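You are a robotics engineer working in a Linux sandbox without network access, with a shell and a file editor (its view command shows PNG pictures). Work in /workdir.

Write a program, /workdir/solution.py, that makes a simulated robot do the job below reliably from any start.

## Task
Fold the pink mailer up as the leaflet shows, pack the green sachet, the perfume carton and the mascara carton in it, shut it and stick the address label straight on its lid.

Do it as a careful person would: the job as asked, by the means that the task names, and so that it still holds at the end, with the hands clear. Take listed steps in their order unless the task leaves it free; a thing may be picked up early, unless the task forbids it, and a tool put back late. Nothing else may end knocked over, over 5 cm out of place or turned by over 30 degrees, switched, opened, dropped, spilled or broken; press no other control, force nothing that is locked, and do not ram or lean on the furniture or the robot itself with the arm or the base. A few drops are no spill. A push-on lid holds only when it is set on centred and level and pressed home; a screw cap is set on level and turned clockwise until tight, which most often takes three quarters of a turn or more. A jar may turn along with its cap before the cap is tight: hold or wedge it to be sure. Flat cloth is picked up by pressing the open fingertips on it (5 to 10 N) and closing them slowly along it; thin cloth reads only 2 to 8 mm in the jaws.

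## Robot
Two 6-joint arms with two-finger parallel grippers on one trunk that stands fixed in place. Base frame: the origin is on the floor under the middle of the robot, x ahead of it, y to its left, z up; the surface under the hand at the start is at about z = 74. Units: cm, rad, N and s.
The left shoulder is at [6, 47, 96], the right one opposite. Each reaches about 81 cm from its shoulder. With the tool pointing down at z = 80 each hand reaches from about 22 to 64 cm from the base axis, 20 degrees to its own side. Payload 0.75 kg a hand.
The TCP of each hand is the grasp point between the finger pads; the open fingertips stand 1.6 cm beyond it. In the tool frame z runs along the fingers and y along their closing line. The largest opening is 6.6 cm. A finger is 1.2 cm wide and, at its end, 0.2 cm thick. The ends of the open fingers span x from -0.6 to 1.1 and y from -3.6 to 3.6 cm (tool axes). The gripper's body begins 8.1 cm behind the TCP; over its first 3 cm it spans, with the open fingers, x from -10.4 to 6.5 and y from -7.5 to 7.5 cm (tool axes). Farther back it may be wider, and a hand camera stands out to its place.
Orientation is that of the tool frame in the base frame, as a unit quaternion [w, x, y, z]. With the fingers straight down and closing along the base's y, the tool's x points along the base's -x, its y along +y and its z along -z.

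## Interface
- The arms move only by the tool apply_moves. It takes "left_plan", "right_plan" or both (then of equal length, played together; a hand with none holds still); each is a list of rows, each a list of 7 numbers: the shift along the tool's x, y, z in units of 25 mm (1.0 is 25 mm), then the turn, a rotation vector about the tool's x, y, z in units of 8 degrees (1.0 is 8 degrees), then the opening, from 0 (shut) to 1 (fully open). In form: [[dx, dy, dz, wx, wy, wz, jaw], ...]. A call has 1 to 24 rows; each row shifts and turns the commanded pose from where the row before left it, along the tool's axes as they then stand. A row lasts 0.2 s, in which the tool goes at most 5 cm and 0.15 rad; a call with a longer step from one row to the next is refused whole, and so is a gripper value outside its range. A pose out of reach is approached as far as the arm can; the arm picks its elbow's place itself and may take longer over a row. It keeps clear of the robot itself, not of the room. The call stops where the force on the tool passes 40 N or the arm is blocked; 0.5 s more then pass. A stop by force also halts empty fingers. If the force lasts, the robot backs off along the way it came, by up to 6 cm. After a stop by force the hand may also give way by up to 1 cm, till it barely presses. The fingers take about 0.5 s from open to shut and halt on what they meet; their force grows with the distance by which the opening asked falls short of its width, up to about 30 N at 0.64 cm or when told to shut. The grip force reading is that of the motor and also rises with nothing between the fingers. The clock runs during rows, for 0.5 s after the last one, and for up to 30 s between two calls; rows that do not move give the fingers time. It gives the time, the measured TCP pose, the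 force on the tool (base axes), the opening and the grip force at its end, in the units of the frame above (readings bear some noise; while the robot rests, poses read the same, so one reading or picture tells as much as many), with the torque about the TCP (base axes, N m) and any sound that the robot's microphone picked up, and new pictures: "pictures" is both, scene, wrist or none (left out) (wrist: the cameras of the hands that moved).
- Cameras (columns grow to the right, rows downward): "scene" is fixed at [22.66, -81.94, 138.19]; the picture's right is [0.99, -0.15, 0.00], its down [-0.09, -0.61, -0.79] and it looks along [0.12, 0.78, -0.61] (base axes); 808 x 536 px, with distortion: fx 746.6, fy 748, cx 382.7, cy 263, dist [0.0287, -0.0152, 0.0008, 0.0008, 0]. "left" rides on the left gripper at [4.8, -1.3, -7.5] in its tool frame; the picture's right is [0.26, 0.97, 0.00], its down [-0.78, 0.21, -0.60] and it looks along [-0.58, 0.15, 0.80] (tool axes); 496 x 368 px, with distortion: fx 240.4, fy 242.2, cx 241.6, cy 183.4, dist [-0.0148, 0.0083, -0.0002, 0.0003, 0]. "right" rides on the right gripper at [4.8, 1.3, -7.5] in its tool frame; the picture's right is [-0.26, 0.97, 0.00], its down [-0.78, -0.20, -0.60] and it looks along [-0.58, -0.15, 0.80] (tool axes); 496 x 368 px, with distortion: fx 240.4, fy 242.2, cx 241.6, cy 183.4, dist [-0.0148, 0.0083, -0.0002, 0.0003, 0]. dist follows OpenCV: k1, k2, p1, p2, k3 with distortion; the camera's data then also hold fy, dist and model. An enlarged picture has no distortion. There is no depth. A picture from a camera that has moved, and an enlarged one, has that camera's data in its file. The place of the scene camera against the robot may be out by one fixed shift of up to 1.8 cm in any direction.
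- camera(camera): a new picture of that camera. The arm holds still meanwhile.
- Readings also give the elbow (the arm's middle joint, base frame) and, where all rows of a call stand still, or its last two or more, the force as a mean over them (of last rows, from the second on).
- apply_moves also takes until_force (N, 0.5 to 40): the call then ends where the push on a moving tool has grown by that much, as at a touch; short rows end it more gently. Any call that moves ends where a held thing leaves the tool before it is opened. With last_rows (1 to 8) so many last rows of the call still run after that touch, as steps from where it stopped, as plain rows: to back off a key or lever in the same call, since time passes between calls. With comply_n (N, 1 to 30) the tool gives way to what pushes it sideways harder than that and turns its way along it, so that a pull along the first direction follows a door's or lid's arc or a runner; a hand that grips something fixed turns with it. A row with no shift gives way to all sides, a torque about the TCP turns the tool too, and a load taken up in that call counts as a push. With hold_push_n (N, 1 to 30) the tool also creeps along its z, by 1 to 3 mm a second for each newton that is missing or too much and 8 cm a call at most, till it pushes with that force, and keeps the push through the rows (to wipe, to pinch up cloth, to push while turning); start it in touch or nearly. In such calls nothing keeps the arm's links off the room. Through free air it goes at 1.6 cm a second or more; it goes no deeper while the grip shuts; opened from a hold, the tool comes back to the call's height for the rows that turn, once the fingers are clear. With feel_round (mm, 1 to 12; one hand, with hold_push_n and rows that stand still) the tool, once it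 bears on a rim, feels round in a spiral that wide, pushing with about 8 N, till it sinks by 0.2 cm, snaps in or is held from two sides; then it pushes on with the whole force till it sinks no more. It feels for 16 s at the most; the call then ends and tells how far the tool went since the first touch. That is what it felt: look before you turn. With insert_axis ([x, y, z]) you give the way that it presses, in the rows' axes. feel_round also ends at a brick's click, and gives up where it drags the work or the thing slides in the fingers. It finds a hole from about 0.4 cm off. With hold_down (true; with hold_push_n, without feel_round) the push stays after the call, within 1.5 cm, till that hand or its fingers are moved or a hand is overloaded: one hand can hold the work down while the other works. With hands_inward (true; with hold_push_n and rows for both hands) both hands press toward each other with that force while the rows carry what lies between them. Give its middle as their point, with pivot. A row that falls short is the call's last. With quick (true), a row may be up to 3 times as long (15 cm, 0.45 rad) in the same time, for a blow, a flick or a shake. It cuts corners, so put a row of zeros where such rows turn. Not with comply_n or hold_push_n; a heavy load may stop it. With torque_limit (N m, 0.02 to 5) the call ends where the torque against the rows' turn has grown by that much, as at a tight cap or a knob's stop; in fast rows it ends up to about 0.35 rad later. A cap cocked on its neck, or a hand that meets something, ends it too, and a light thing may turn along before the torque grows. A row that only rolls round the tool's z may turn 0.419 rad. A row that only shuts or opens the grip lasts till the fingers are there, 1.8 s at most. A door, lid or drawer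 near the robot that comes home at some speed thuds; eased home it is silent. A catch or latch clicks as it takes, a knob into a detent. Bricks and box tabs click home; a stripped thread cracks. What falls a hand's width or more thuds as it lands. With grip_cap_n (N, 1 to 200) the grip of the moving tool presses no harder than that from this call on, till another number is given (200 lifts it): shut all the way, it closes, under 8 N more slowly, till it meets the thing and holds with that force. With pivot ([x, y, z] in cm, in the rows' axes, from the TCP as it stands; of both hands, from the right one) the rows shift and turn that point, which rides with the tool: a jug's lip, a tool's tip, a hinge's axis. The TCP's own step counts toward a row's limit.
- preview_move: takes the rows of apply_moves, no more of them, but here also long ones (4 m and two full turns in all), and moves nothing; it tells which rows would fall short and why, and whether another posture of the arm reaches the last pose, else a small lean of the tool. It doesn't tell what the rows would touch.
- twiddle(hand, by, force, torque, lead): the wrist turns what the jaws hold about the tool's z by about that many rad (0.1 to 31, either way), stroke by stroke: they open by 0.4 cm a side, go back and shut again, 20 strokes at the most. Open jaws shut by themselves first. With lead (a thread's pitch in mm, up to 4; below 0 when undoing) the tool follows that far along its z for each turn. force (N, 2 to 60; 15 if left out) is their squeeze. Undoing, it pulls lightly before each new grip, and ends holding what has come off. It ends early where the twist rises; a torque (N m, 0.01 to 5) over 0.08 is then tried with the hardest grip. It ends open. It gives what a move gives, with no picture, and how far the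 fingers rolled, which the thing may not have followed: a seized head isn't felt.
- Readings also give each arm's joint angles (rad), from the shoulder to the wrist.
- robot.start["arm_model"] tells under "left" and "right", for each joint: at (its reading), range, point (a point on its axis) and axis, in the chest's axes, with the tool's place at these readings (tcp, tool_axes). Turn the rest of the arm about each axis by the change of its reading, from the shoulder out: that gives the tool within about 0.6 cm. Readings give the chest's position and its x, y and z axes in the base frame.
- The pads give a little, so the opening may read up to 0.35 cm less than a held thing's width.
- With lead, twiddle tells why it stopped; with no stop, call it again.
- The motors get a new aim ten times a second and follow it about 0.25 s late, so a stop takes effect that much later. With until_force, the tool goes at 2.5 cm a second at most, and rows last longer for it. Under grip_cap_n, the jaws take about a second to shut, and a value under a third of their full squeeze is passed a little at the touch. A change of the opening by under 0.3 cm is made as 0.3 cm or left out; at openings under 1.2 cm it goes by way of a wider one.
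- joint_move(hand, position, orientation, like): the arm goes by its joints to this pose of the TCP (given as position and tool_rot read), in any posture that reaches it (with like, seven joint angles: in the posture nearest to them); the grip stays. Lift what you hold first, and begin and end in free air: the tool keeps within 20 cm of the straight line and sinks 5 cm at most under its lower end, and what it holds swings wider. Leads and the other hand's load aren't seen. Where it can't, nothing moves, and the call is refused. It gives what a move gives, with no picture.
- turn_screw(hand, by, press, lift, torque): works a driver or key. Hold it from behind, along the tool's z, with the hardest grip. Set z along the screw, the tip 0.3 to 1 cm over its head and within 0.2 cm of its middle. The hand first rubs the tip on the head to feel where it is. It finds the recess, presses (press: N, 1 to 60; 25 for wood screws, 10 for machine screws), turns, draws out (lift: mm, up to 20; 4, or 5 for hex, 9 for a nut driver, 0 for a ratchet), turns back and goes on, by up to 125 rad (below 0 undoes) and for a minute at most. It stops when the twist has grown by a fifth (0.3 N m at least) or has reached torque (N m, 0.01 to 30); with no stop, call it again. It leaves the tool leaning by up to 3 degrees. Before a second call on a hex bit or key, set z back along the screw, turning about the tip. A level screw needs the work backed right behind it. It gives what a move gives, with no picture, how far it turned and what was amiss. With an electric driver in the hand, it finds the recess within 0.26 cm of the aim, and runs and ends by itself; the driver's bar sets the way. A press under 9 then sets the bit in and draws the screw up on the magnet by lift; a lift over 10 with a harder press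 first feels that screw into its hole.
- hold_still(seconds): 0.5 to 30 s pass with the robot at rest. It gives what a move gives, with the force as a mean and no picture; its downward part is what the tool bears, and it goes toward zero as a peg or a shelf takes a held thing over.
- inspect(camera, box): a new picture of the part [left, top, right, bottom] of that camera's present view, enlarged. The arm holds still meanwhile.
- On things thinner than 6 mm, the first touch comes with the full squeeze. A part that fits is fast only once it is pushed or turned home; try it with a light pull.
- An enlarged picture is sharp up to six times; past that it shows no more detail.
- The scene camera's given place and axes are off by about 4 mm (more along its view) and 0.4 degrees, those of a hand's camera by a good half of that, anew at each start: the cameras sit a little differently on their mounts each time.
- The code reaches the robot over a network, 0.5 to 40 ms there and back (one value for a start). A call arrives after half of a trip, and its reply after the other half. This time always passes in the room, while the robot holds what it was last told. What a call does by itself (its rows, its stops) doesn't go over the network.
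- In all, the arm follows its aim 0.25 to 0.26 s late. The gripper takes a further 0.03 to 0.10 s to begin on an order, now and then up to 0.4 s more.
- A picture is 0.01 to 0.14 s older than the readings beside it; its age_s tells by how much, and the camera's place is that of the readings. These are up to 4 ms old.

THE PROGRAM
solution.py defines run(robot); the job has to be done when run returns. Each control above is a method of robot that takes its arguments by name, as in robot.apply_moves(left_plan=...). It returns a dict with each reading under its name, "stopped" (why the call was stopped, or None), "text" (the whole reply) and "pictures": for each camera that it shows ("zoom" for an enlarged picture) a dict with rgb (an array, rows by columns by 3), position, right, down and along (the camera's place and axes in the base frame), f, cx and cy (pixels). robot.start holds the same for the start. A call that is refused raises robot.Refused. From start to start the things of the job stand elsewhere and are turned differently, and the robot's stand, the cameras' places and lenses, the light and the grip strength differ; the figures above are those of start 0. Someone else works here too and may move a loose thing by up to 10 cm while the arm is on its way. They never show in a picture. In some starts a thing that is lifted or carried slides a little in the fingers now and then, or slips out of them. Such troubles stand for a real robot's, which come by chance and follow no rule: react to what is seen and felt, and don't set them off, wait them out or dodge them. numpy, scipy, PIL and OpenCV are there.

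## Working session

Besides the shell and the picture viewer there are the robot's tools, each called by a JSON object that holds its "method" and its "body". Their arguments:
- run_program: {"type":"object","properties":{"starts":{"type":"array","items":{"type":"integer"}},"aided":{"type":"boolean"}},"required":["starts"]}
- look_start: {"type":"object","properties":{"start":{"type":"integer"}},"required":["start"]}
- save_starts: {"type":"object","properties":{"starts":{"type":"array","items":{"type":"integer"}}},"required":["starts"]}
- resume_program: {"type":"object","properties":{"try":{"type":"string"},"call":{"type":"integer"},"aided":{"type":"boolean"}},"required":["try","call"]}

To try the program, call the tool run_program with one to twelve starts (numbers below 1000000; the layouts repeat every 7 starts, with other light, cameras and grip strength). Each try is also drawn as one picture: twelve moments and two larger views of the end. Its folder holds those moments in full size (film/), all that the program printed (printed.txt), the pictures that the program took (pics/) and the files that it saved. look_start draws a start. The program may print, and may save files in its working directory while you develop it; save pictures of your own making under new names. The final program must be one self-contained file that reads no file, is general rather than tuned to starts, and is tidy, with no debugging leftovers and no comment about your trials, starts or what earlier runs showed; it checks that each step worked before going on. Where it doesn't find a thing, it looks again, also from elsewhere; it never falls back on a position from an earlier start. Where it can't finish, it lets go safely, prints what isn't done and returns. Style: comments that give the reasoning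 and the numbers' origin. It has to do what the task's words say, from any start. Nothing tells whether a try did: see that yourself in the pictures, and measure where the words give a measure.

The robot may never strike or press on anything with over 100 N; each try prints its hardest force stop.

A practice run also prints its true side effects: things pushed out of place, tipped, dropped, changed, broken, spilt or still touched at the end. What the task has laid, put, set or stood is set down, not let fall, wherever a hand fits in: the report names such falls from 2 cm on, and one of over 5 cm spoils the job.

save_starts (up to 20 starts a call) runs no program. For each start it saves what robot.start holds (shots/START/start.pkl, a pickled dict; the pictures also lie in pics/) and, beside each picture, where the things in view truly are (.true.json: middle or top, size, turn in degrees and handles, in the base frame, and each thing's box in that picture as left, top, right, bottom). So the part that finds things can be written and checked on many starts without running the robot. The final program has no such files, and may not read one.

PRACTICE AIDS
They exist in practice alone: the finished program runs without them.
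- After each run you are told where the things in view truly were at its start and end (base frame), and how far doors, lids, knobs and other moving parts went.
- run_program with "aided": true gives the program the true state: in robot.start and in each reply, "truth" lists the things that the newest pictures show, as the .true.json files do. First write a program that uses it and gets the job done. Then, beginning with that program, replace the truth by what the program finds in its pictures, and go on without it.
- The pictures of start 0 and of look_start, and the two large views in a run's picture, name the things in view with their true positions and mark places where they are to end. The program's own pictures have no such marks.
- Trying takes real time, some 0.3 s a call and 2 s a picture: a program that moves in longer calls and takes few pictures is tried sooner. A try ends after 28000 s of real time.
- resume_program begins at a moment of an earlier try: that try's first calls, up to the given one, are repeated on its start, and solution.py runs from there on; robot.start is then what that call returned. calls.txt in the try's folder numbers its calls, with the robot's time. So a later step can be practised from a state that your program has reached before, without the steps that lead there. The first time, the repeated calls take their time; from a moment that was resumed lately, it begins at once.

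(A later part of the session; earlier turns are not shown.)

```bash
cd /workdir/dev && cat p5_rig.py p5b_park.py p9_job.py
```

```text
class Blocked(Exception):
    """The robot stopped a move before its end."""


# A waypoint in the base frame: the place midway between the fingertips, the tool's axes, the opening,
# the push wanted on the surroundings (N), and the most the tips may travel in a row on the way there.
Way = namedtuple("Way", "tip R jaw push step")


class Rig:
    """Moves the true fingertips along waypoints, through the estimated errors of the arms."""

    def __init__(self, robot):
        self.robot, self.last, self.belief, self.clicks = robot, robot.start, Belief(), 0
        self.white = {name: table_colour(picture) for name, picture in robot.start["pictures"].items()}
        self.fingers, self.empty_grip = True, 0.0       # both are the left hand's, measured by calibrate()
        self.command = {hand: read_pose(self.last, hand) for hand in HANDS}
        self.jaw = dict.fromkeys(HANDS, 1.0)
        self.q, self.lag, self.way, self.rows = {}, {}, {}, {}
        self.drop_plans()

    def drop_plans(self):
        """Forget what is queued; the next waypoints start from where the hands are."""
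        for hand in HANDS:
            self.q[hand], self.lag[hand], self.rows[hand] = read_joints(self.last, hand), np.zeros(6), []
            self.way[hand] = Way(*self.pose(hand), self.jaw[hand], np.zeros(3), 1)

    def pose(self, hand):
        p, R = true_chain(hand, read_joints(self.last, hand), self.belief.x)[:2]
        return p + R @ TIP, R

    def frame(self):
        x, y, yaw = self.belief.x[:3]
        return vec(x, y, TABLE), rz(yaw)

    def folds(self, hand):
        """The fold angles in degrees, those of the side panels being the ones on this hand's side."""
        return {name.replace(hand + " ", ""): deg(self.belief.x[5 + i]) for i, name in enumerate(NAMES) if i}

    def width(self, hand):
        return self.last[hand + "_grip_width"]

    def expect(self, hand, **folds):
        for name, angle in folds.items():
            self.belief.expect(panel_index(hand, name.replace("_", " ")), rad(angle))

    def settle(self, hand, **folds):
        for name, angle in folds.items():
            self.belief.settle(panel_index(hand, name.replace("_", " ")), rad(angle))

    def expect_pose(self, pose):
        self.belief.x[:3] = pose

    def at(self, hand, place, lean, jaw, finger=0, push=(0, 0, 0), step=4.0, frame=None):
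        """A waypoint in the mailer's frame, mirrored so that one description serves both hands.

        place and push are (toward the lid, toward this hand's side, up from the table). lean is
        (azimuth, tilt, roll) as for tool(), the azimuth counted from the lid's direction toward the
        other hand's side. finger 1 or -1 puts that finger's tip at the place; with roll 90, finger 1
        is the lower one."""
        origin, B = frame or self.frame()
        s = SIDE[hand]
        mirror = np.diag([1, s, 1])
        R = B @ mirror @ (tool(*lean) if isinstance(lean, tuple) else lean) @ mirror
        tip = origin + B @ (vec(*place) * (1, s, 1)) - R[:, 1] * s * finger * HALF_OPEN * jaw
        return Way(tip, R, jaw, B @ (vec(*push) * (1, s, 1)), step)

    def motor_angles(self, hand, tip, R):
        """The joint readings at which the true fingertips are at this pose."""
        e = self.belief.x[ARM[hand]]
        B, S = rotv(e[9:12]), SHOULDER[hand]
        for _ in range(3):      # where a wrist joint ends on its stop, the lean gives way and the tips keep their place
            q = joints(hand, S + (tip - R @ TIP - S - e[6:9]) @ B, B.T @ R) - e[:6]
            past = (abs(q) > 2.6) & (q * self.q[hand] < -5)     # just past a stop: stay there rather than spin round
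            q = np.clip(q - 2 * np.pi * np.sign(q) * past, LOWEST, HIGHEST)
            p, R = true_chain(hand, q, self.belief.x)[:2]
            miss = norm(p + R @ TIP - tip)
            if miss < 0.05:
                break
        if miss > 3:
            self.drop_plans()
            raise Blocked(f"the {hand} hand cannot reach {tip.round(1)}")
        return q

    def add_row(self, hand, tip, R, jaw, push):
        q = self.motor_angles(hand, tip, R)
        # Friction leaves each joint behind its command by LAG, and a push bends it by torque / STIFFNESS.
        self.lag[hand] = np.clip(self.lag[hand] + 2 * (q - self.q[hand]), -LAG, LAG)
        self.q[hand] = q
        points, axes = chain(hand, q)[2:]
        bent = q + self.lag[hand] - SAG + np.cross(axes, (tip - points) / 100) @ push / STIFFNESS
        goal = chain(hand, np.clip(bent, LOWEST, HIGHEST))[:2]
        self.rows[hand].append((*goal, float(jaw)))

    def queue(self, hand, path):
        """The tips go in straight lines. The tool turns as the joints would, which keeps the wrist in its range."""
        for b in path:
            a = self.way[hand]
            start, end = self.motor_angles(hand, a.tip, a.R), self.motor_angles(hand, b.tip, b.R)

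            def axes(t):
                return true_chain(hand, start + (end - start) * t, self.belief.x)[1]

            turn = max(6 * norm(logr(axes(t / 6).T @ axes((t + 1) / 6))) for t in range(6))
            count = int(max(norm(b.tip - a.tip) / b.step, turn / 0.135, abs(end - start).max() / 0.25, norm(b.push - a.push) / 8) - 1e-6) + 1
            for t in np.arange(1, count + 1) / count:
                tip, jaw, push = (u + (v - u) * t for u, v in ((a.tip, b.tip), (a.jaw, b.jaw), (a.push, b.push)))
                self.add_row(hand, tip, axes(t), np.clip(jaw, 0, 1), push)
            self.way[hand] = b

    def plan(self, ways):
        """Queue {hand: waypoints}; the hands set out together, after all that was queued before."""
        for hand, path in ways.items():
            self.queue(hand, path)
        self.pause(0)

    def pause(self, rows):
        length = max(map(len, self.rows.values())) + rows
        for hand, queued in self.rows.items():
            queued += [queued[-1] if queued else (*self.command[hand], float(self.way[hand].jaw))] * (length - len(queued))

    def call(self, name, **arguments):
        reply = getattr(self.robot, name)(**arguments)
        self.last = {**self.last, "pictures": {}, **reply}
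        self.clicks += sum(line.count("click") for line in reply["text"].splitlines() if line.startswith("heard"))
        return reply

    def steps_to(self, goals):
        """Rows that take both commanded poses to these, split so that none passes 5 cm or 0.15 rad."""
        moves = {hand: (goals[hand][0] - p, logr(A.T @ goals[hand][1])) for hand, (p, A) in self.command.items()}
        parts = int(max(max(norm(shift) / 4.9, norm(turn) / 0.148) for shift, turn in moves.values())) + 1
        rows = [{hand: [*map(float, shift @ self.command[hand][1] @ rotv(turn * i / parts) / 2.5 / parts),
                        *map(float, deg(turn) / 8 / parts), goals[hand][2]] for hand, (shift, turn) in moves.items()} for i in range(parts)]
        return rows

    def play(self, pictures=None, chunk=24, carrying=False, **options):
        """Send the queued rows. A picture is up to 0.14 s older than its readings, so a still row precedes it."""
        self.pause(1 if pictures else 0)
        todo = [dict(zip(HANDS, goals)) for goals in zip(*(self.rows[hand] for hand in HANDS))]
        self.rows, slides = {hand: [] for hand in HANDS}, 0
        while todo:
            rows, done, before = [], [], self.command
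            for goals in todo:
                more = self.steps_to(goals)
                if rows and len(rows) + len(more) > chunk:
                    break
                rows += more
                done.append(len(rows))
                self.command = {hand: goals[hand][:2] for hand in HANDS}
            if pictures and len(done) == len(todo):
                options["pictures"] = pictures
            try:
                reply = self.call("apply_moves", **{hand + "_plan": [row[hand] for row in rows] for hand in HANDS}, **options)
            except self.robot.Refused as refusal:
                self.command = before
                self.drop_plans()
                raise Blocked(str(refusal))
            trouble = reply["stopped"] or ("out of reach" in reply["text"] and "a pose was out of reach")
            stop = re.search(r"stopped in row (\d+)", reply["text"])
            last = min(int(stop[1]), len(rows)) if stop else len(rows)
            self.jaw = {hand: rows[max(last - 1, 0)][hand][6] for hand in HANDS}
            if trouble:
                # After a stop the robot takes the measured poses as the commanded ones.
                self.command = {hand: read_pose(self.last, hand) for hand in HANDS}
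                done, slides = [n for n in done if n < last], slides + 1
                # Card that slides between the fingers while it is being folded is no mishap: go on from here.
                if carrying or "left the tool" not in trouble or slides > 4:
                    self.drop_plans()
                    raise Blocked(trouble)
            todo = todo[len(done):]

    def views(self):
        """The newest pictures by camera, each aimed as the estimate has it."""
        views = {name: View(picture, self.white[name], *((name, read_joints(self.last, name)) if name in HANDS else ()))
                 for name, picture in self.last["pictures"].items()}
        for view in views.values():
            aim(view, self.belief.x)
        return views

    def glance(self, **options):
        """Finish the queued moves and take pictures."""
        self.play("both", **options)
        return self.views()

    def look(self, **options):
        """Finish the queued moves and bring the estimate of the mailer up to date."""
        self.belief.track(list(self.glance(**options).values()))


class Unfinished(Exception):
    """A step of the job could not be done."""


OTHER = {"left": "right", "right": "left"}
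# Place and lean from which each hand's camera sees the whole box, clear of the open lid and of the goods;
# the second pair looks from further forward, for what the first does not show.
OUTLOOKS = (((-2, 23, 17), (90, 8, 0)), ((-7, 18, 19), (70, 0, 0)))
CALIBRATION_POSES = (((4, 13, 16), (90, 15, 90)), ((4, 12, 14), (90, 60, 170)), ((2, 14, 15), (90, 8, 0)))


def rise(rig, hand, height):
    """Waypoints that let a push off gently and then lift the hand."""
    way = rig.way[hand]
    return [way._replace(tip=way.tip + UP * z, push=np.zeros(3), step=step) for z, step in ((1, 1), (height, 3))]


def park(rig, place=OUTLOOKS[0][0], lean=OUTLOOKS[0][1]):
    """Lift both hands over the walls, take them out to their sides before they turn, and look."""
    origin, axes = rig.frame()
    for hand in HANDS:
        u, v, z = (rig.way[hand].tip - origin) @ axes * (1, SIDE[hand], 1)
        if z < 9 or rig.way[hand].push.any():
            rig.queue(hand, rise(rig, hand, max(10 - z, 1)))
        if v < 17:
            clear = rig.at(hand, (u + 0.5 * (place[0] - u) * (u < 5), 17, max(z, 13)), lean, 1)
            rig.queue(hand, [rig.way[hand]._replace(tip=clear.tip, step=4)])
        rig.queue(hand, [rig.at(hand, place, lean, 1)])
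    rig.look()


def back_off(rig, upward):
    """After a stop: ease the grips and draw the fingers back along their own length, or else straight up."""
    for hand in HANDS:
        way = rig.way[hand]._replace(jaw=min(1, (rig.width(hand) + 2) / (2 * HALF_OPEN)), push=np.zeros(3))
        rig.queue(hand, [way, way, way, way._replace(tip=way.tip + UP + (4 * UP if upward else -5 * way.R[:, 2]), step=1.5)])
    rig.play(grip_cap_n=200)


def withdraw(rig, blocked=False):
    """Park and look, also after a stop. A fold that was worked on and does not show calls for a second outlook."""
    for stops in range(blocked, 5):
        try:
            if stops:
                back_off(rig, upward=stops % 2 == 0)
            park(rig)
            if rig.belief.unseen():
                park(rig, *OUTLOOKS[1])
            return
        except Blocked as stop:
            print("stopped while withdrawing:", stop)
    raise Unfinished("the hands could not be taken clear")


def achieve(rig, goal, done, *steps, tries=3):
    """Do the steps, each from the parked hands, until done() confirms the goal in a fresh look."""
    for _ in range(tries):
        if done():
            return
        try:
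            for step in steps:
                step(rig)
                withdraw(rig)
        except Blocked as stop:
            print(f"trouble with {goal}: {stop}")
            withdraw(rig, blocked=True)
    if not done():
        raise Unfinished(goal)


def calibrate(rig):
    """Find the flat blank. Its known outline, seen in several postures, gives the errors of arms and cameras."""
    belief, views = rig.belief, rig.views()
    for hand in HANDS:
        belief.sight_fingers(views[hand])
    for spread in (14, 26, None):
        views = list(views.values())
        for view in views:
            aim(view, belief.x)
        area, belief.x[:3] = best_match(views, [view.evidence for view in views], 2 * HALF, [(outline, 1) for outline in OUTLINE])
        if area > 500:      # half of the blank's area, seen by one camera
            break
        if spread is None:
            raise Unfinished("finding the mailer")
        rig.plan({hand: [rig.at(hand, (38, spread, 24), (90, 0, 0), 1, frame=(TABLE * UP, np.eye(3)))] for hand in HANDS})
        views = rig.glance()
    # The hands' cameras start out up to 9 degrees from where they are read, so they are turned onto the blank first.
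    turns = [belief.swivel(view, 9 if view.hand else 2) for view in views]
    belief.x, belief.cov = belief.fit(views, None, turns, (1.5, 1.2, 1, 0.8, 0.6, 0.4, 0.3, 0.2, 0.2))
    for place, lean in CALIBRATION_POSES:
        rig.plan({hand: [rig.at(hand, place, lean, 1, frame=(rig.frame()[0], np.eye(3)))] for hand in HANDS})
        views = rig.glance()
        rig.fingers &= views["left"].robot > 0
        views = list(views.values())
        belief.x, belief.cov = belief.fit(views, None, [belief.swivel(view, 4) for view in views])
    rig.fingers = cv2.dilate(rig.fingers.astype(np.uint8), np.ones((9, 9), np.uint8)) > 0
    rig.plan({"left": [rig.way["left"]._replace(jaw=0)]})
    rig.pause(4)
    rig.play()
    rig.empty_grip = rig.last["left_gripper_force"]


def fold_at_least(rig, hand, **least):
    folds = rig.folds(hand)
    return all(folds[name.replace("_", " ")] >= angle for name, angle in least.items())


def find_blank(rig):
    calibrate(rig)
    withdraw(rig)


def raise_walls(rig):
    achieve(rig, "creasing the front wall", partial(fold_at_least, rig, "left", front=2.5), crease_front)
    achieve(rig, "the back wall", partial(fold_at_least, rig, "left", back=60), crease_wing, raise_back)
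    achieve(rig, "the front wall", partial(fold_at_least, rig, "left", front=60), raise_front)


def tuck_ears(rig):
    for hand in HANDS:
        done = partial(fold_at_least, rig, hand, front_ear=EAR_IN, back_ear=EAR_IN)
        achieve(rig, f"the {hand} ears", done, partial(fold_ears, hand=hand))
    achieve(rig, "setting the walls upright", partial(fold_at_least, rig, "left", front=81, back=78), partial(straighten, hand="right"))


def lock_wall(rig, hand):
    clicks = rig.clicks
    achieve(rig, f"the {hand} side wall", lambda: rig.clicks >= clicks + 2 and fold_at_least(rig, hand, outer=82),
            partial(fold_side, hand=hand), tries=5)
    rig.settle(hand, outer=89.6, top=82, inner=97.3, front_ear=89.5, back_ear=89.5)
    if hand == "left":
        rig.settle(hand, front=89.5, back=89.5)


def shut(rig):
    def creased():
        return all(fold_at_least(rig, hand, wing=85, flap=40, lid=12) for hand in HANDS)

    achieve(rig, "creasing the lid, its wings and its flap", creased, crease_top)
    achieve(rig, "shutting the lid", partial(fold_at_least, rig, "left", lid=82), partial(shut_lid, hand="left"))


def label(rig):
    achieve(rig, "sticking the label", lambda: label_on_lid(rig) is not None, stick_label)
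    print("the label lies at u, v = %.1f, %.1f cm on the lid, turned by %.0f degrees" % tuple(label_on_lid(rig)))


JOB = [("find the blank", find_blank), ("raise the front and back walls", raise_walls), ("fold the ears in", tuck_ears),
       *((f"lock the {hand} side wall", partial(lock_wall, hand=hand)) for hand in ("right", "left")),
       *((f"pack the {good.name}", partial(pack_good, good=good)) for good in (SACHET, PERFUME, MASCARA)),
       ("shut the mailer", shut), ("stick the label on", label)]


def run(robot):
    rig = Rig(robot)
    for number, (name, step) in enumerate(JOB):
        try:
            step(rig)
        except (Unfinished, Blocked) as trouble:
            print("gave up on", trouble)
            print("not done:", "; ".join(name for name, _ in JOB[number:]))
            if isinstance(trouble, Blocked):
                with suppress(Unfinished):
                    withdraw(rig, blocked=True)
            return
        print("done:", name)
```

```bash
cd /workdir/dev && cat d_dev.py && ls ../runs | tail -20 && wc -l ../runs/067_start121/log.txt && tail -60 ../runs/067_start121/log.txt | cut -c1-260
```

```text
SHORT={n:(n[0].upper() if n[0] in 'lr' and ' ' in n else '')+{'front':'F','back':'B','lid':'Lid','flap':'Flap','outer':'o','top':'t','inner':'i','front ear':'fe','back ear':'be','wing':'w','floor':''}[n.split(' ',1)[1] if ' ' in n else n] for n in NAMES}
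def fmt(v): return ' '.join(f'{a:.1f}' for a in v)
def angles(st,seen=NAMES,old=None): return ' '.join(f'{SHORT[n]}{"=" if n in seen else "?"}{deg(st[5+i]):.0f}' for i,n in enumerate(NAMES) if i and (abs(deg(st[5+i]))>1.5 if old is None else abs(deg(st[5+i]-old[5+i]))>1))
import sys,builtins
LOG=None
def log(*a):
    global LOG
    if LOG is None: LOG=open('log.txt','a')
    builtins.print(*a,file=LOG,flush=True)
def print(*a):
    builtins.print(*a); log('>>',*a)
def caller():
    f=sys._getframe(2); out=[]
    while f and len(out)<2:
        if f.f_code.co_name not in('play','look','glance','call','<lambda>'): out.append(f.f_code.co_name)
        f=f.f_back
    return '<'.join(out)
Plain=Rig
class Dev(Plain):
    """logs the estimate beside the truth; resumable"""
    shown=None; job=0
    def __init__(s,robot):
        s.n=0; s.hist=[]; s.true=np.zeros(22); s.things={}
        super().__init__(robot)
        if robot.start['clock']>0:
            best=None
            for f in sorted(glob.glob('/workdir/runs/*/hist3.pkl'))[-100:]:
                for e in pickle.load(open(f,'rb')):
                    d=abs(e[0]-robot.start['clock'])*.02+np.abs(np.array(e[1])-robot.start['left_position']).sum()+np.abs(np.array(e[2])-robot.start['right_position']).sum()
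                    if best is None or d<=best[0]: best=(d,e)
            d=pickle.loads(best[1][3]); print('resume',round(best[0],2),best[1][4])
            s.belief.__dict__.update(d.pop('belief')); s.way={h:Way(*w) for h,w in d.pop('way').items()}; s.__dict__.update(d)
        s.upd()
    def upd(s):
        if 'truth' in s.last:
            s.true=truth_state(s.last['truth'],s.true)
    def mark(s,name):
        d={k:v for k,v in s.__dict__.items() if k not in('robot','last','belief','way','hist','rows')}
        d.update(belief=dict(s.belief.__dict__),way={h:tuple(w) for h,w in s.way.items()},job=s.job)
        s.hist.append((s.last['clock'],s.last['left_position'],s.last['right_position'],pickle.dumps(d),name)); pickle.dump(s.hist,open('hist3.pkl','wb'))
        log('== mark',name,'call',s.n,'t',s.last['clock'])
    def call(s,name,**k):
        r=super().call(name,**k); s.n+=1; s.upd()
        if r.get('pictures'):
            pickle.dump({**{k:v for k,v in s.last.items() if k!='arm_model'},'x':s.belief.x.copy(),'belief':dict(s.belief.__dict__),'white':s.white,'true':s.true.copy(),'where':caller()},open(f'pic{s.n:03d}.pkl','wb'))
        extra=[l for l in r['text'].split('\n') if any(w in l for w in('short','stopped','sound','click','heard'))]
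        if extra: log('  !!',extra)
        if name=='apply_moves':
            o,B=s.frame(); line=f"{s.n} {s.last['clock']:.0f} {caller()}"
            for h in HANDS:
                if np.abs(np.array(k[h+'_plan'])[:,:6]).sum()>1e-6 or abs(k[h+'_plan'][-1][6]-s.jaw[h])>.01: line+=f" {h[0]} {fmt((s.pose(h)[0]-o)@B*vec(1,SIDE[h],1))} F {' '.join('%.0f'%f for f in s.last[h+'_wrist_force']@B*vec(1,SIDE[h],1))} w{s.last[h+'_grip_width']:.1f}/{s.last[h+'_gripper_force']:.0f};"
            if 'truth' in s.last:
                m=[t for t in s.last['truth'] if t['name']=='pink mailer']
                seen=[TN.get(t['name'][12:]) for t in s.last['truth']]; old=s.shown
                s.shown=s.true.copy() if old is None else np.where(abs(deg(s.true-old))>1,s.true,old)
                line+=' '+angles(s.true,seen,old)+' | '+fmt(s.true[:3]*vec(1,1,57.3))+' '.join(f" z{t['centre'][2]} t{t['tilt']}" for t in m if t['tilt'] or t['centre'][2]>74.2)
                for t in s.last['truth']:
                    if not t['name'].startswith('pink mailer') and 'centre' in t:
                        now=np.r_[t['centre'],(t.get('yaw') or 0)/10,(t.get('tilt') or 0)/10]; was=s.things.get(t['name'])
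                        if was is not None and abs(now-was).max()>.3: line+=f" <{t['name'][:7]} {fmt((now[:3]-(*s.true[:2],74))@rz(s.true[2]))} y{t.get('yaw')} t{t.get('tilt')}>"
                        if was is None or abs(now-was).max()>.3: s.things[t['name']]=now
            log(line)
        return r
    def look(s,**k):
        t=time.process_time(); super().look(**k); x=s.belief.x
        if 'truth' in s.last:
            seen=[TN.get(t['name'][12:]) for t in s.last['truth']]
            log(f'   LOOK {time.process_time()-t:.1f}s pose err',fmt((x[:3]-s.true[:3])*vec(1,1,57.3)),'|',' '.join(f'{SHORT[n]} {deg(x[5+i]):.0f}/{deg(s.true[5+i]):.0f}{"" if n in seen else "?"}' for i,n in enumerate(NAMES) if i and abs(deg(x[5+i]-s.true[5+i]))>3),'| unseen',[SHORT[NAMES[p]] for p in s.belief.worked])
        else: log('   LOOK',fmt(x[:3]*vec(1,1,57.3)),angles(x),'| unseen',[SHORT[NAMES[p]] for p in s.belief.worked])
_withdraw=withdraw
def withdraw(rig,blocked=False):
    _withdraw(rig,blocked); rig.mark(f'job{rig.job}')
STOP_AFTER=99
def run(robot):
    import traceback
    rig=Dev(robot)
    for number,(name,step) in enumerate(JOB):
        if number<rig.job: continue
        if number>STOP_AFTER: return
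        rig.job=number
        try: step(rig)
        except (Unfinished,Blocked) as trouble:
            print('gave up on',trouble,'at',rig.n); return
        except Exception:
            print(traceback.format_exc()); return
        rig.job=number+1; rig.mark('done '+name); print('done:',name,rig.n,round(rig.last['clock']))
064_start102
064_start103
064_start104
064_start105
064_start106
065_start110
065_start111
065_start112
065_start113
065_start114
065_start115
065_start116
066_start0
067_start120
067_start121
067_start122
067_start123
067_start124
067_start125
067_start126
369 ../runs/067_start121/log.txt
218 694 park<withdraw l -1.5 2.9 0.2 F -8 4 16 w0.0/19;  | 35.5 -0.8 -4.9
219 700 park<withdraw l -2.4 22.9 17.3 F 0 -0 -4 w6.6/0; r -2.3 22.9 17.2 F -1 1 0 w6.6/0;  | 35.6 -0.8 -5.0
220 700 park<withdraw  | 35.6 -0.8 -5.0
   LOOK 0.8s pose err 0.2 0.3 0.3 | Lo 62/41 Lt 24/54 Li 108/68 Lfe 86/89 Lw 48/67 Ri 96/101 | unseen ['Lt', 'Li']
== mark job4 call 220 t 700.3
221 706 park<withdraw l -1.6 2.6 0.2 F -1 7 15 w0.0/20;  | 35.6 -0.9 -4.9
222 712 park<withdraw l -2.4 23.0 17.5 F 0 -1 -3 w6.6/0; r -2.2 23.0 17.2 F -2 0 1 w6.6/0;  | 35.5 -0.8 -4.9
223 713 park<withdraw  | 35.5 -0.8 -4.9
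   LOOK 0.9s pose err 0.2 0.2 0.2 | Lo 60/41 Lt 20/54 Li 111/68 Lfe 84/89 Ri 96/101 | unseen ['Lt', 'Li']
== mark job4 call 223 t 712.7
224 719 park<withdraw l -1.6 2.9 0.2 F -6 -1 17 w0.0/20;  | 35.6 -0.8 -5.2
225 724 park<withdraw l -2.4 22.8 17.4 F -0 -0 -4 w6.6/0; r -2.2 23.0 17.2 F 0 1 -0 w6.6/0;  | 35.7 -0.7 -5.3
226 725 park<withdraw  | 35.7 -0.7 -5.3
   LOOK 0.9s pose err 0.2 0.3 0.4 | Lo 61/41 Lt 25/54 Li 106/68 Lfe 86/89 Lbe 89/85? Ri 96/101 | unseen ['Lt', 'Li']
== mark job4 call 226 t 724.9
227 731 park<withdraw l -1.7 3.1 0.2 F 2 9 14 w0.0/19;  | 35.7 -0.7 -5.3
228 736 park<withdraw l -2.4 23.1 17.3 F -0 -1 -4 w6.6/0; r -2.2 23.0 17.3 F -1 -0 -0 w6.6/0;  | 35.3 -0.9 -5.2
229 737 park<withdraw  | 35.3 -0.9 -5.2
   LOOK 0.9s pose err 0.2 0.3 0.2 | Lo 58/41 Lt 17/54 Li 98/68 Ri 96/101 | unseen ['Lt', 'Li']
== mark job4 call 229 t 737.1
>> trouble with the left side wall: the mailer would not be moved
230 740 back_off<withdraw l -4.0 23.9 23.5 F -1 -0 -4 w6.6/0; r 0.1 23.7 23.2 F -0 0 -3 w6.6/0;  | 35.3 -0.9 -5.2
231 741 park<withdraw l -2.2 23.0 17.2 F 0 -1 4 w6.6/0; r -2.2 23.0 17.0 F 1 -0 2 w6.6/0;  | 35.3 -0.9 -5.2
   LOOK 0.8s pose err 0.2 0.2 0.2 | Lo 58/41 Lt 19/54 Li 96/68 Ri 96/101 | unseen ['Lt', 'Li']
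== mark job4 call 231 t 741.1
232 747 park<withdraw l -1.9 2.8 0.2 F -9 -0 17 w0.0/20;  | 35.4 -0.9 -5.3
233 752 park<withdraw l -2.4 23.2 17.3 F -1 -0 -4 w6.6/0; r -2.3 22.9 17.1 F -3 2 -0 w6.6/0;  | 35.8 -0.4 -5.6
   LOOK 0.9s pose err 0.2 0.3 0.4 | Lo 59/41 Lt 28/54 Li 102/68 Ri 96/101 | unseen ['Lt', 'Li']
== mark job4 call 233 t 752.5
234 759 park<withdraw l -1.7 2.6 0.2 F 1 7 14 w0.0/19; Lo=42 | 35.5 -1.2 -5.4
235 764 park<withdraw l -2.5 23.1 17.3 F -0 0 -4 w6.6/0; r -2.2 22.8 17.2 F -2 1 -0 w6.6/0;  | 35.4 -1.2 -5.4
236 765 park<withdraw  | 35.4 -1.2 -5.4
   LOOK 0.9s pose err 0.1 0.2 0.4 | Lo 55/42 Lt 24/53 Li 94/68 Ri 97/101 | unseen ['Lt', 'Li']
== mark job4 call 236 t 764.8
237 771 park<withdraw l -1.9 3.1 0.1 F -1 -8 15 w0.0/18; Lo=41 | 35.6 -0.9 -5.3
238 776 park<withdraw l -2.3 23.1 17.3 F 0 -1 -4 w6.6/0; r -2.1 22.8 17.2 F -0 1 -0 w6.6/0;  | 35.9 -0.5 -5.6
239 777 park<withdraw  | 35.9 -0.5 -5.6
   LOOK 0.9s pose err 0.1 0.3 0.4 | Lo 49/40 Lt 29/53 Li 98/69 Ri 97/101 | unseen ['Lt', 'Li']
== mark job4 call 239 t 777.2
240 784 park<withdraw l -1.8 3.1 0.2 F 1 11 18 w0.0/20;  | 35.8 -0.7 -5.5
241 789 park<withdraw l -2.3 23.1 17.4 F -1 -0 -3 w6.6/0; r -2.1 22.9 17.2 F 2 0 1 w6.6/0;  | 35.4 -0.9 -4.9
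242 790 park<withdraw  | 35.4 -0.9 -4.9
   LOOK 0.9s pose err 0.2 0.3 0.4 | Lo 46/41 Lt 36/53 Li 88/68 Ri 97/101 | unseen ['Lt', 'Li']
== mark job4 call 242 t 789.5
243 796 park<withdraw l -1.8 3.2 0.2 F -9 2 14 w0.0/20;  | 35.4 -0.8 -4.9
244 801 park<withdraw l -2.3 23.2 17.5 F -0 0 -4 w6.6/0; r -2.2 22.9 17.1 F 0 -1 0 w6.6/0;  | 35.8 -0.4 -5.4
245 802 park<withdraw  | 35.8 -0.4 -5.4
   LOOK 0.9s pose err 0.1 0.3 0.4 | Lo 44/40 Lt 36/54 Li 88/69 Ri 97/101 | unseen ['Lt', 'Li']
== mark job4 call 245 t 801.8
246 808 park<withdraw l -1.7 3.1 0.2 F -2 11 14 w0.0/20;  | 35.6 -0.8 -5.3
247 813 park<withdraw l -2.3 23.2 17.4 F 2 -0 -3 w6.6/0; r -2.2 22.9 17.1 F -0 -1 1 w6.6/0;  | 35.5 -1.0 -5.1
248 814 park<withdraw  | 35.5 -1.0 -5.1
   LOOK 0.9s pose err 0.2 0.3 0.3 | Lt 45/54 Li 79/68 Ri 97/101 | unseen ['Lt', 'Li']
== mark job4 call 248 t 814.1
>> trouble with the left side wall: the mailer would not be moved
249 817 back_off<withdraw l -4.1 24.0 23.2 F -1 -0 -4 w6.6/0; r -0.3 23.5 23.2 F -1 -1 -3 w6.6/0;  | 35.5 -1.0 -5.1
250 818 park<withdraw l -2.1 23.3 17.1 F 1 -2 2 w6.6/0; r -2.6 23.2 17.0 F 1 1 2 w6.6/0;  | 35.5 -1.0 -5.1
   LOOK 0.8s pose err 0.1 0.3 0.3 | Lt 59/54 Li 64/68 Ri 97/101 Rfe 93/90 | unseen ['Lt', 'Li']
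== mark job4 call 250 t 818.1
>> gave up on the left side wall at 250
```

```bash
cd /workdir/runs && for s in 067_start121 067_start120; do echo "=== $s"; grep -n "lift_side\|raise_side\|roll_side\|lock_side\|unroll\|press_ridge\|!!\|>>" $s/log.txt | awk -F: '$1>100' | cut -d: -f2- | cut -c1-220 | awk '/done: fold the ears/{f=1} f' | head -75; done
```

```text
=== 067_start121
>> done: fold the ears in 102 304
113 338 lift_side<fold_side l -1.2 3.0 0.1 F -5 7 18 w0.0/19; r 0.1 17.6 4.7 F -4 3 1 w0.2/25; Ro=7 Rt=8 Ri=54 | 37.1 3.1 1.3
114 340 lift_side<fold_side r 0.0 14.5 9.6 F 6 -5 -3 w0.2/25; Ro=56 Rt=0 Ri=15 | 37.0 3.1 0.8
115 343 lift_side<fold_side r -0.3 17.0 7.8 F 5 -3 -3 w5.3/0; Ro=24 Rt=2 Ri=25 | 37.0 3.0 0.7
116 347 lift_side<fold_side r -4.0 13.9 4.1 F 2 -1 1 w0.2/21; Ro=41 Rt=-2 Ri=8 | 37.0 3.0 0.7
117 350 lift_side<fold_side r -3.9 15.5 0.9 F -4 7 5 w0.3/23; Ro=6 Rt=82 Ri=22 | 37.0 3.0 0.7
119 358 lift_side<fold_side r -3.9 13.3 5.0 F -1 4 -2 w0.3/22; Ro=50 Rt=45 Ri=15 | 37.0 3.0 0.8
120 361 lift_side<fold_side r -3.8 14.5 12.5 F 0 2 -4 w5.3/0; Rt=47 Ri=23 | 37.1 2.3 1.0
121 365 raise_side<fold_side r -1.1 15.3 1.3 F -6 8 6 w0.0/17; Ro=19 Rt=58 | 37.1 3.0 1.3
122 367 raise_side<fold_side r -0.9 9.2 5.2 F -4 6 1 w0.0/17; B=82 Ro=90 Rt=46 Ri=24 | 37.6 3.5 4.2
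124 375 raise_side<fold_side r -1.3 15.5 5.7 F 5 -2 -4 w4.8/0; Ro=50 | 37.6 3.5 4.0
125 379 roll_side<fold_side r -1.2 7.8 6.0 F -1 3 -4 w4.8/1; Ro=90 Rt=48 Ri=33 | 37.6 3.5 4.0
126 382 roll_side<fold_side r -1.0 7.3 4.8 F -3 7 2 w4.5/0; Rt=65 Ri=45 Rfe=93 | 37.6 3.5 4.0
127 384 roll_side<fold_side l -3.1 14.1 11.0 F 4 -5 -1 w0.0/20; Rfe=92 | 37.6 3.5 4.2
  !! ['stopped in row 7 (right hand): the held thing left the tool; the commanded pose is now the measured one']
128 387 lock_side<fold_side r -0.9 9.2 2.9 F -1 -1 0 w2.3/1; Ro=89 Rt=74 Ri=96 Rfe=89 Rbe=89 | 37.6 3.2 5.5
129 387 lock_side<fold_side l -3.4 14.3 10.9 F -2 0 -2 w0.0/19; r -0.9 9.4 2.8 F 2 -4 2 w2.3/1; Rt=76 | 37.6 3.0 5.3
130 389 lock_side<fold_side r -0.9 9.5 2.8 F 4 -6 5 w1.6/4; Ro=90 Rt=69 Ri=109 Rfe=91 Rbe=91 | 37.5 3.1 5.9
131 391 lock_side<fold_side r -1.1 9.8 0.7 F 3 -4 18 w1.7/10; Rt=79 Ri=101 Rfe=90 | 37.4 3.1 5.7
  !! ['heard: click, click']
132 393 lock_side<fold_side r -1.1 9.4 2.1 F 4 -8 -4 w2.3/0; F=88 B=88 Rbe=90 | 37.4 3.3 5.2
133 394 lock_side<fold_side r -1.0 9.2 2.6 F 4 -7 2 w1.3/25;  | 37.5 3.4 5.0 z74.4 t1
134 397 lock_side<fold_side r -1.1 8.9 9.1 F -0 -0 -3 w4.8/0;  | 37.4 3.6 4.8
>> done: lock the right side wall 135 400
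147 437 lift_side<fold_side l 0.2 17.5 4.7 F -2 3 1 w0.2/25; r -1.1 2.6 0.1 F -2 2 15 w0.0/19; Lo=9 Lt=8 Li=52 | 36.6 -0.5 0.9
148 440 lift_side<fold_side l 0.1 14.4 9.3 F 8 -6 -6 w0.2/25; Lo=56 Lt=1 Li=15 | 36.6 -0.5 1.2
149 442 lift_side<fold_side l -0.1 17.1 7.3 F 4 -3 -2 w5.3/0; Lo=24 Lt=2 Li=25 | 36.5 -0.4 1.5
150 447 lift_side<fold_side l -3.9 13.7 4.1 F 0 1 2 w0.2/21; Lo=42 Lt=-2 Li=8 | 36.5 -0.4 1.6
151 451 lift_side<fold_side l -3.1 15.7 0.9 F -2 5 4 w0.3/22; Lo=5 Lt=86 Li=18 Rt=78 | 36.8 -0.5 -0.4
153 458 lift_side<fold_side l -3.4 14.4 4.5 F -3 13 -4 w0.3/21; Lo=35 Lt=63 Li=8 | 36.7 -0.5 0.0 z74.4 t1
154 461 lift_side<fold_side l -3.8 14.5 12.0 F -1 1 -4 w5.3/0; Lid=-1 Lt=49 Li=21 Lw=16 | 36.7 -0.3 0.6
155 466 raise_side<fold_side l -1.0 15.4 1.0 F -6 9 7 w0.0/17; Lo=16 Lt=59 | 36.7 -0.5 0.6
156 468 raise_side<fold_side l 0.2 10.4 4.6 F -2 11 -2 w0.0/17; B=84 Lo=75 Lt=11 Li=-18 Lbe=87 | 37.2 -1.1 -2.3
158 476 raise_side<fold_side l -0.9 15.5 5.4 F 3 -2 -4 w4.8/0; B=88 Lo=49 Lt=30 Li=-1 Lbe=86 | 37.2 -1.1 -1.8
159 480 roll_side<fold_side l 1.1 10.3 5.1 F -3 19 -2 w4.7/0; B=83 Lo=91 Lt=32 Li=-39 Lfe=112 Lbe=97 | 38.0 -1.7 -7.1
160 482 roll_side<fold_side l 2.4 9.9 5.9 F -10 28 25 w4.5/0; Lt=80 Li=-66 Lfe=129 Lbe=102 | 38.6 -2.3 -11.3
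161 485 roll_side<fold_side r -3.0 13.8 11.2 F 5 -4 -1 w0.0/19; Lt=66 Li=-52 Lfe=92 Lbe=91 Lw=122 | 36.2 -5.3 -14.9
162 487 lock_side<fold_side l 0.2 9.5 3.4 F 2 1 8 w2.3/0; B=86 Lo=80 Lt=72 Li=46 Lfe=88 Lbe=88 Lw=79 | 36.0 -3.2 -11.0 z82.3 t61
163 488 lock_side<fold_side l 0.1 9.5 3.3 F 5 -4 9 w1.5/0; Lid=-2 Lt=70 Li=47 | 35.9 -2.9 -11.0 z82.2 t61
164 490 lock_side<fold_side l 0.0 9.3 2.8 F 3 -3 33 w0.0/0; Lid=-4 Lo=78 Lt=61 Li=57 | 36.0 -2.6 -10.0 z82.3 t62
165 492 lock_side<fold_side l -0.4 9.4 2.7 F 6 -6 0 w2.3/0; Lo=79 Lt=51 Li=71 | 35.7 -3.3 -9.0 z82.6 t65
166 493 lock_side<fold_side l -0.5 9.4 2.7 F 4 -6 3 w0.0/20; Lo=77 Lt=54 Li=65 | 35.6 -2.7 -9.0 z82.2 t61
167 495 lock_side<fold_side l -0.4 9.3 2.6 F 1 -4 36 w0.0/20; Lt=53 Li=67 | 35.6 -2.5 -9.0 z82.3 t61
168 497 lock_side<fold_side l -0.4 9.5 2.6 F 4 -7 -1 w2.3/0; Lo=78 Lt=38 Li=84 | 35.8 -3.3 -8.0 z82.6 t65
169 499 lock_side<fold_side l -0.4 9.5 2.7 F 6 -8 3 w1.4/0; Lt=42 Li=79 | 35.8 -3.1 -8.0 z82.5 t64
170 500 lock_side<fold_side l -0.5 9.3 2.3 F 4 -6 36 w0.0/20; Lo=76 Lt=39 Li=81 | 35.8 -2.6 -8.0 z82.4 t63
>> trouble locking the left side wall: the tabs did not click
  !! ['stopped in row 14 (right hand): the force on the tool passed its limit at 40 N (the readings are from after the stop); the commanded pose is now the measured one']
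171 504 unroll_side<fold_side l 0.0 8.8 4.5 F 0 0 1 w4.6/0; r -0.1 11.8 11.4 F 5 -3 -0 w0.0/0; Lo=61 Lt=52 Li=63 Lfe=90 Lbe=86 Lw=77 | 37.2 -5.8 -3.0 z80.6 t44
>> trouble with the left side wall: stopped in row 14 (right hand): the force on the tool passed its limit at 40 N (the readings are from after the stop); the commanded pose is now the measured one
>> trouble with the left side wall: the mailer would not be moved
>> trouble with the left side wall: the mailer would not be moved
>> trouble with the left side wall: the mailer would not be moved
>> trouble with the left side wall: the mailer would not be moved
>> gave up on the left side wall at 250
=== 067_start120
>> done: fold the ears in 93 273
103 307 lift_side<fold_side l -1.5 2.5 0.2 F -3 2 18 w0.0/25; r 0.3 18.0 5.4 F 1 -2 -3 w0.2/32; Ro=17 Rt=13 Ri=28 | 36.6 3.5 1.4
104 310 lift_side<fold_side r 0.2 15.0 9.1 F 7 -5 -6 w0.2/32; Ro=51 Rt=4 Ri=17 | 36.5 3.4 1.0
105 312 lift_side<fold_side r 0.2 17.6 7.3 F 6 -3 -3 w5.3/0; Ro=22 Ri=20 | 36.5 3.4 0.8
106 317 lift_side<fold_side r -3.5 14.3 3.6 F -0 -1 1 w0.2/32; Ro=33 Ri=9 | 36.5 3.4 0.8
107 320 lift_side<fold_side r -3.4 15.1 0.7 F -2 1 4 w0.3/31; Ro=3 Rt=85 Ri=20 | 36.5 3.4 0.8
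109 328 lift_side<fold_side r -3.3 13.6 4.5 F -3 5 -2 w0.2/32; Ro=41 Rt=54 Ri=14 | 36.5 3.4 0.8
110 331 lift_side<fold_side r -3.6 14.6 11.8 F -0 0 -4 w5.2/0; Rt=49 Ri=18 | 36.5 2.9 0.8
111 335 raise_side<fold_side r -0.7 15.4 0.9 F -6 6 5 w0.0/25; Ro=15 Rt=50 | 36.5 3.4 0.7
112 338 raise_side<fold_side r -0.5 9.7 4.7 F -3 6 0 w0.0/25; Ro=82 Rt=48 Ri=19 | 37.0 3.9 3.7
114 345 raise_side<fold_side r -0.7 16.1 5.1 F 4 -3 -4 w4.8/0; Ro=46 | 37.0 3.9 3.8
115 349 roll_side<fold_side r -0.9 8.1 5.7 F -1 3 -3 w4.8/0; Ro=84 Rt=57 Ri=28 | 37.0 3.9 3.6
116 352 roll_side<fold_side r -0.8 7.5 4.4 F -2 4 4 w4.5/0; Ro=86 Rt=80 Ri=39 Rbe=89 | 37.0 3.9 3.7
117 354 roll_side<fold_side l -2.7 13.8 11.2 F 4 -4 -2 w0.0/25;  | 37.0 3.9 3.6
  !! ['stopped in row 7 (right hand): the held thing left the tool; the commanded pose is now the measured one']
118 356 lock_side<fold_side r -0.6 9.6 2.6 F -0 0 0 w2.3/1; Ro=89 Rt=74 Ri=98 Rfe=89 | 37.1 3.1 4.6
119 357 lock_side<fold_side l -2.8 14.1 11.1 F 5 -3 -2 w0.0/25; r -0.6 9.7 2.6 F 4 -5 1 w2.3/2;  | 37.1 3.1 4.4
120 358 lock_side<fold_side r -0.7 9.7 2.5 F 3 -2 1 w1.5/6; Ro=90 Ri=107 Rbe=90 | 37.0 3.3 4.3
  !! ['heard: click, click']
121 360 lock_side<fold_side r -1.1 10.0 0.7 F 4 -5 16 w1.8/10; Lfe=91 Rt=81 Ri=99 | 36.9 3.1 4.0
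122 362 lock_side<fold_side r -1.1 9.2 9.0 F -1 -1 -4 w4.8/0;  | 36.6 3.9 4.5
>> done: lock the right side wall 123 366
134 402 lift_side<fold_side l -0.1 17.7 5.9 F -1 -0 -0 w0.2/32; r -1.2 2.7 0.2 F -0 0 17 w0.0/24; Lo=23 Lt=10 Li=26 | 35.8 -0.5 -0.0
135 405 lift_side<fold_side l 0.0 14.5 9.2 F 7 -6 -6 w0.2/32; Lo=57 Lt=1 Li=14 | 35.8 -0.4 -0.3
136 408 lift_side<fold_side l -0.1 17.0 7.4 F 1 -1 0 w5.3/0; Lo=24 Li=20 | 35.8 -0.4 0.0
137 412 lift_side<fold_side l -3.8 13.6 3.8 F 2 -0 1 w0.2/32; Lo=42 Lt=-3 Li=9 | 35.8 -0.4 0.0
138 415 lift_side<fold_side l -3.1 15.7 0.8 F 0 3 4 w0.3/32; Lo=4 Lt=88 Li=17 | 36.0 -0.6 -1.4
140 423 lift_side<fold_side l -3.4 13.6 4.9 F -1 5 -2 w0.2/32; Lo=47 Lt=52 Li=9 | 35.9 -0.5 -0.7
141 426 lift_side<fold_side l -3.6 14.6 12.2 F 1 1 -4 w5.3/0; Lt=51 Li=17 Lw=10 | 35.9 -0.1 -0.9
142 430 raise_side<fold_side l -0.8 15.3 1.2 F -6 7 5 w0.0/25; Lo=17 Lt=61 | 36.0 -0.5 -0.9
143 432 raise_side<fold_side l -0.8 9.3 4.8 F -2 4 -2 w0.0/26; Lo=88 Lt=50 Li=19 Lbe=89 | 36.3 -1.0 -2.8
145 440 raise_side<fold_side l -1.2 15.5 5.4 F 4 -3 -4 w4.8/0; Lo=50 Lbe=88 | 36.3 -1.0 -2.8
146 444 roll_side<fold_side l -0.9 7.8 5.9 F -2 4 -3 w4.8/1; Lo=90 Lt=52 Li=25 Lbe=90 | 36.4 -1.0 -2.9
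147 446 roll_side<fold_side l -1.0 7.4 4.5 F -4 4 2 w4.6/0; Lt=79 Li=35 | 36.4 -1.0 -2.8
148 449 roll_side<fold_side r -2.9 13.9 11.4 F 4 -6 -1 w0.0/25; Lo=88 | 36.3 -1.1 -3.0
149 451 lock_side<fold_side l -0.8 9.0 2.9 F 1 -4 6 w2.4/8; Lo=90 Li=87 Lfe=92 Lbe=92 | 36.4 -0.8 -3.6
  !! ['stopped in row 4 (left hand): the held thing left the tool; the commanded pose is now the measured one']
150 453 lock_side<fold_side l -0.7 9.3 2.8 F -2 3 1 w1.4/10; Lt=70 Li=110 Lfe=90 Lbe=90 | 36.4 -1.0 -4.0
151 453 lock_side<fold_side l -0.7 9.2 2.7 F 4 -6 5 w1.4/10; r -2.9 14.0 11.5 F 3 -2 -0 w0.0/25;  | 36.3 -1.0 -4.1
  !! ['heard: click, click']
152 455 lock_side<fold_side l -1.1 9.7 0.9 F 3 -4 18 w1.7/11; Lt=82 Li=99 | 36.1 -0.6 -4.4
153 457 lock_side<fold_side l -1.1 8.9 8.9 F -1 1 -3 w4.8/0; Li=98 | 36.0 -1.1 -3.0
>> done: lock the left side wall 154 461
>> done: pack the green sachet 165 493
>> done: pack the perfume carton 176 520
>> done: pack the mascara carton 187 548
>> done: shut the mailer 231 644
>> the label lies at u, v = 0.6, -1.1 cm on the lid, turned by 0 degrees
>> done: stick the label on 249 694
```

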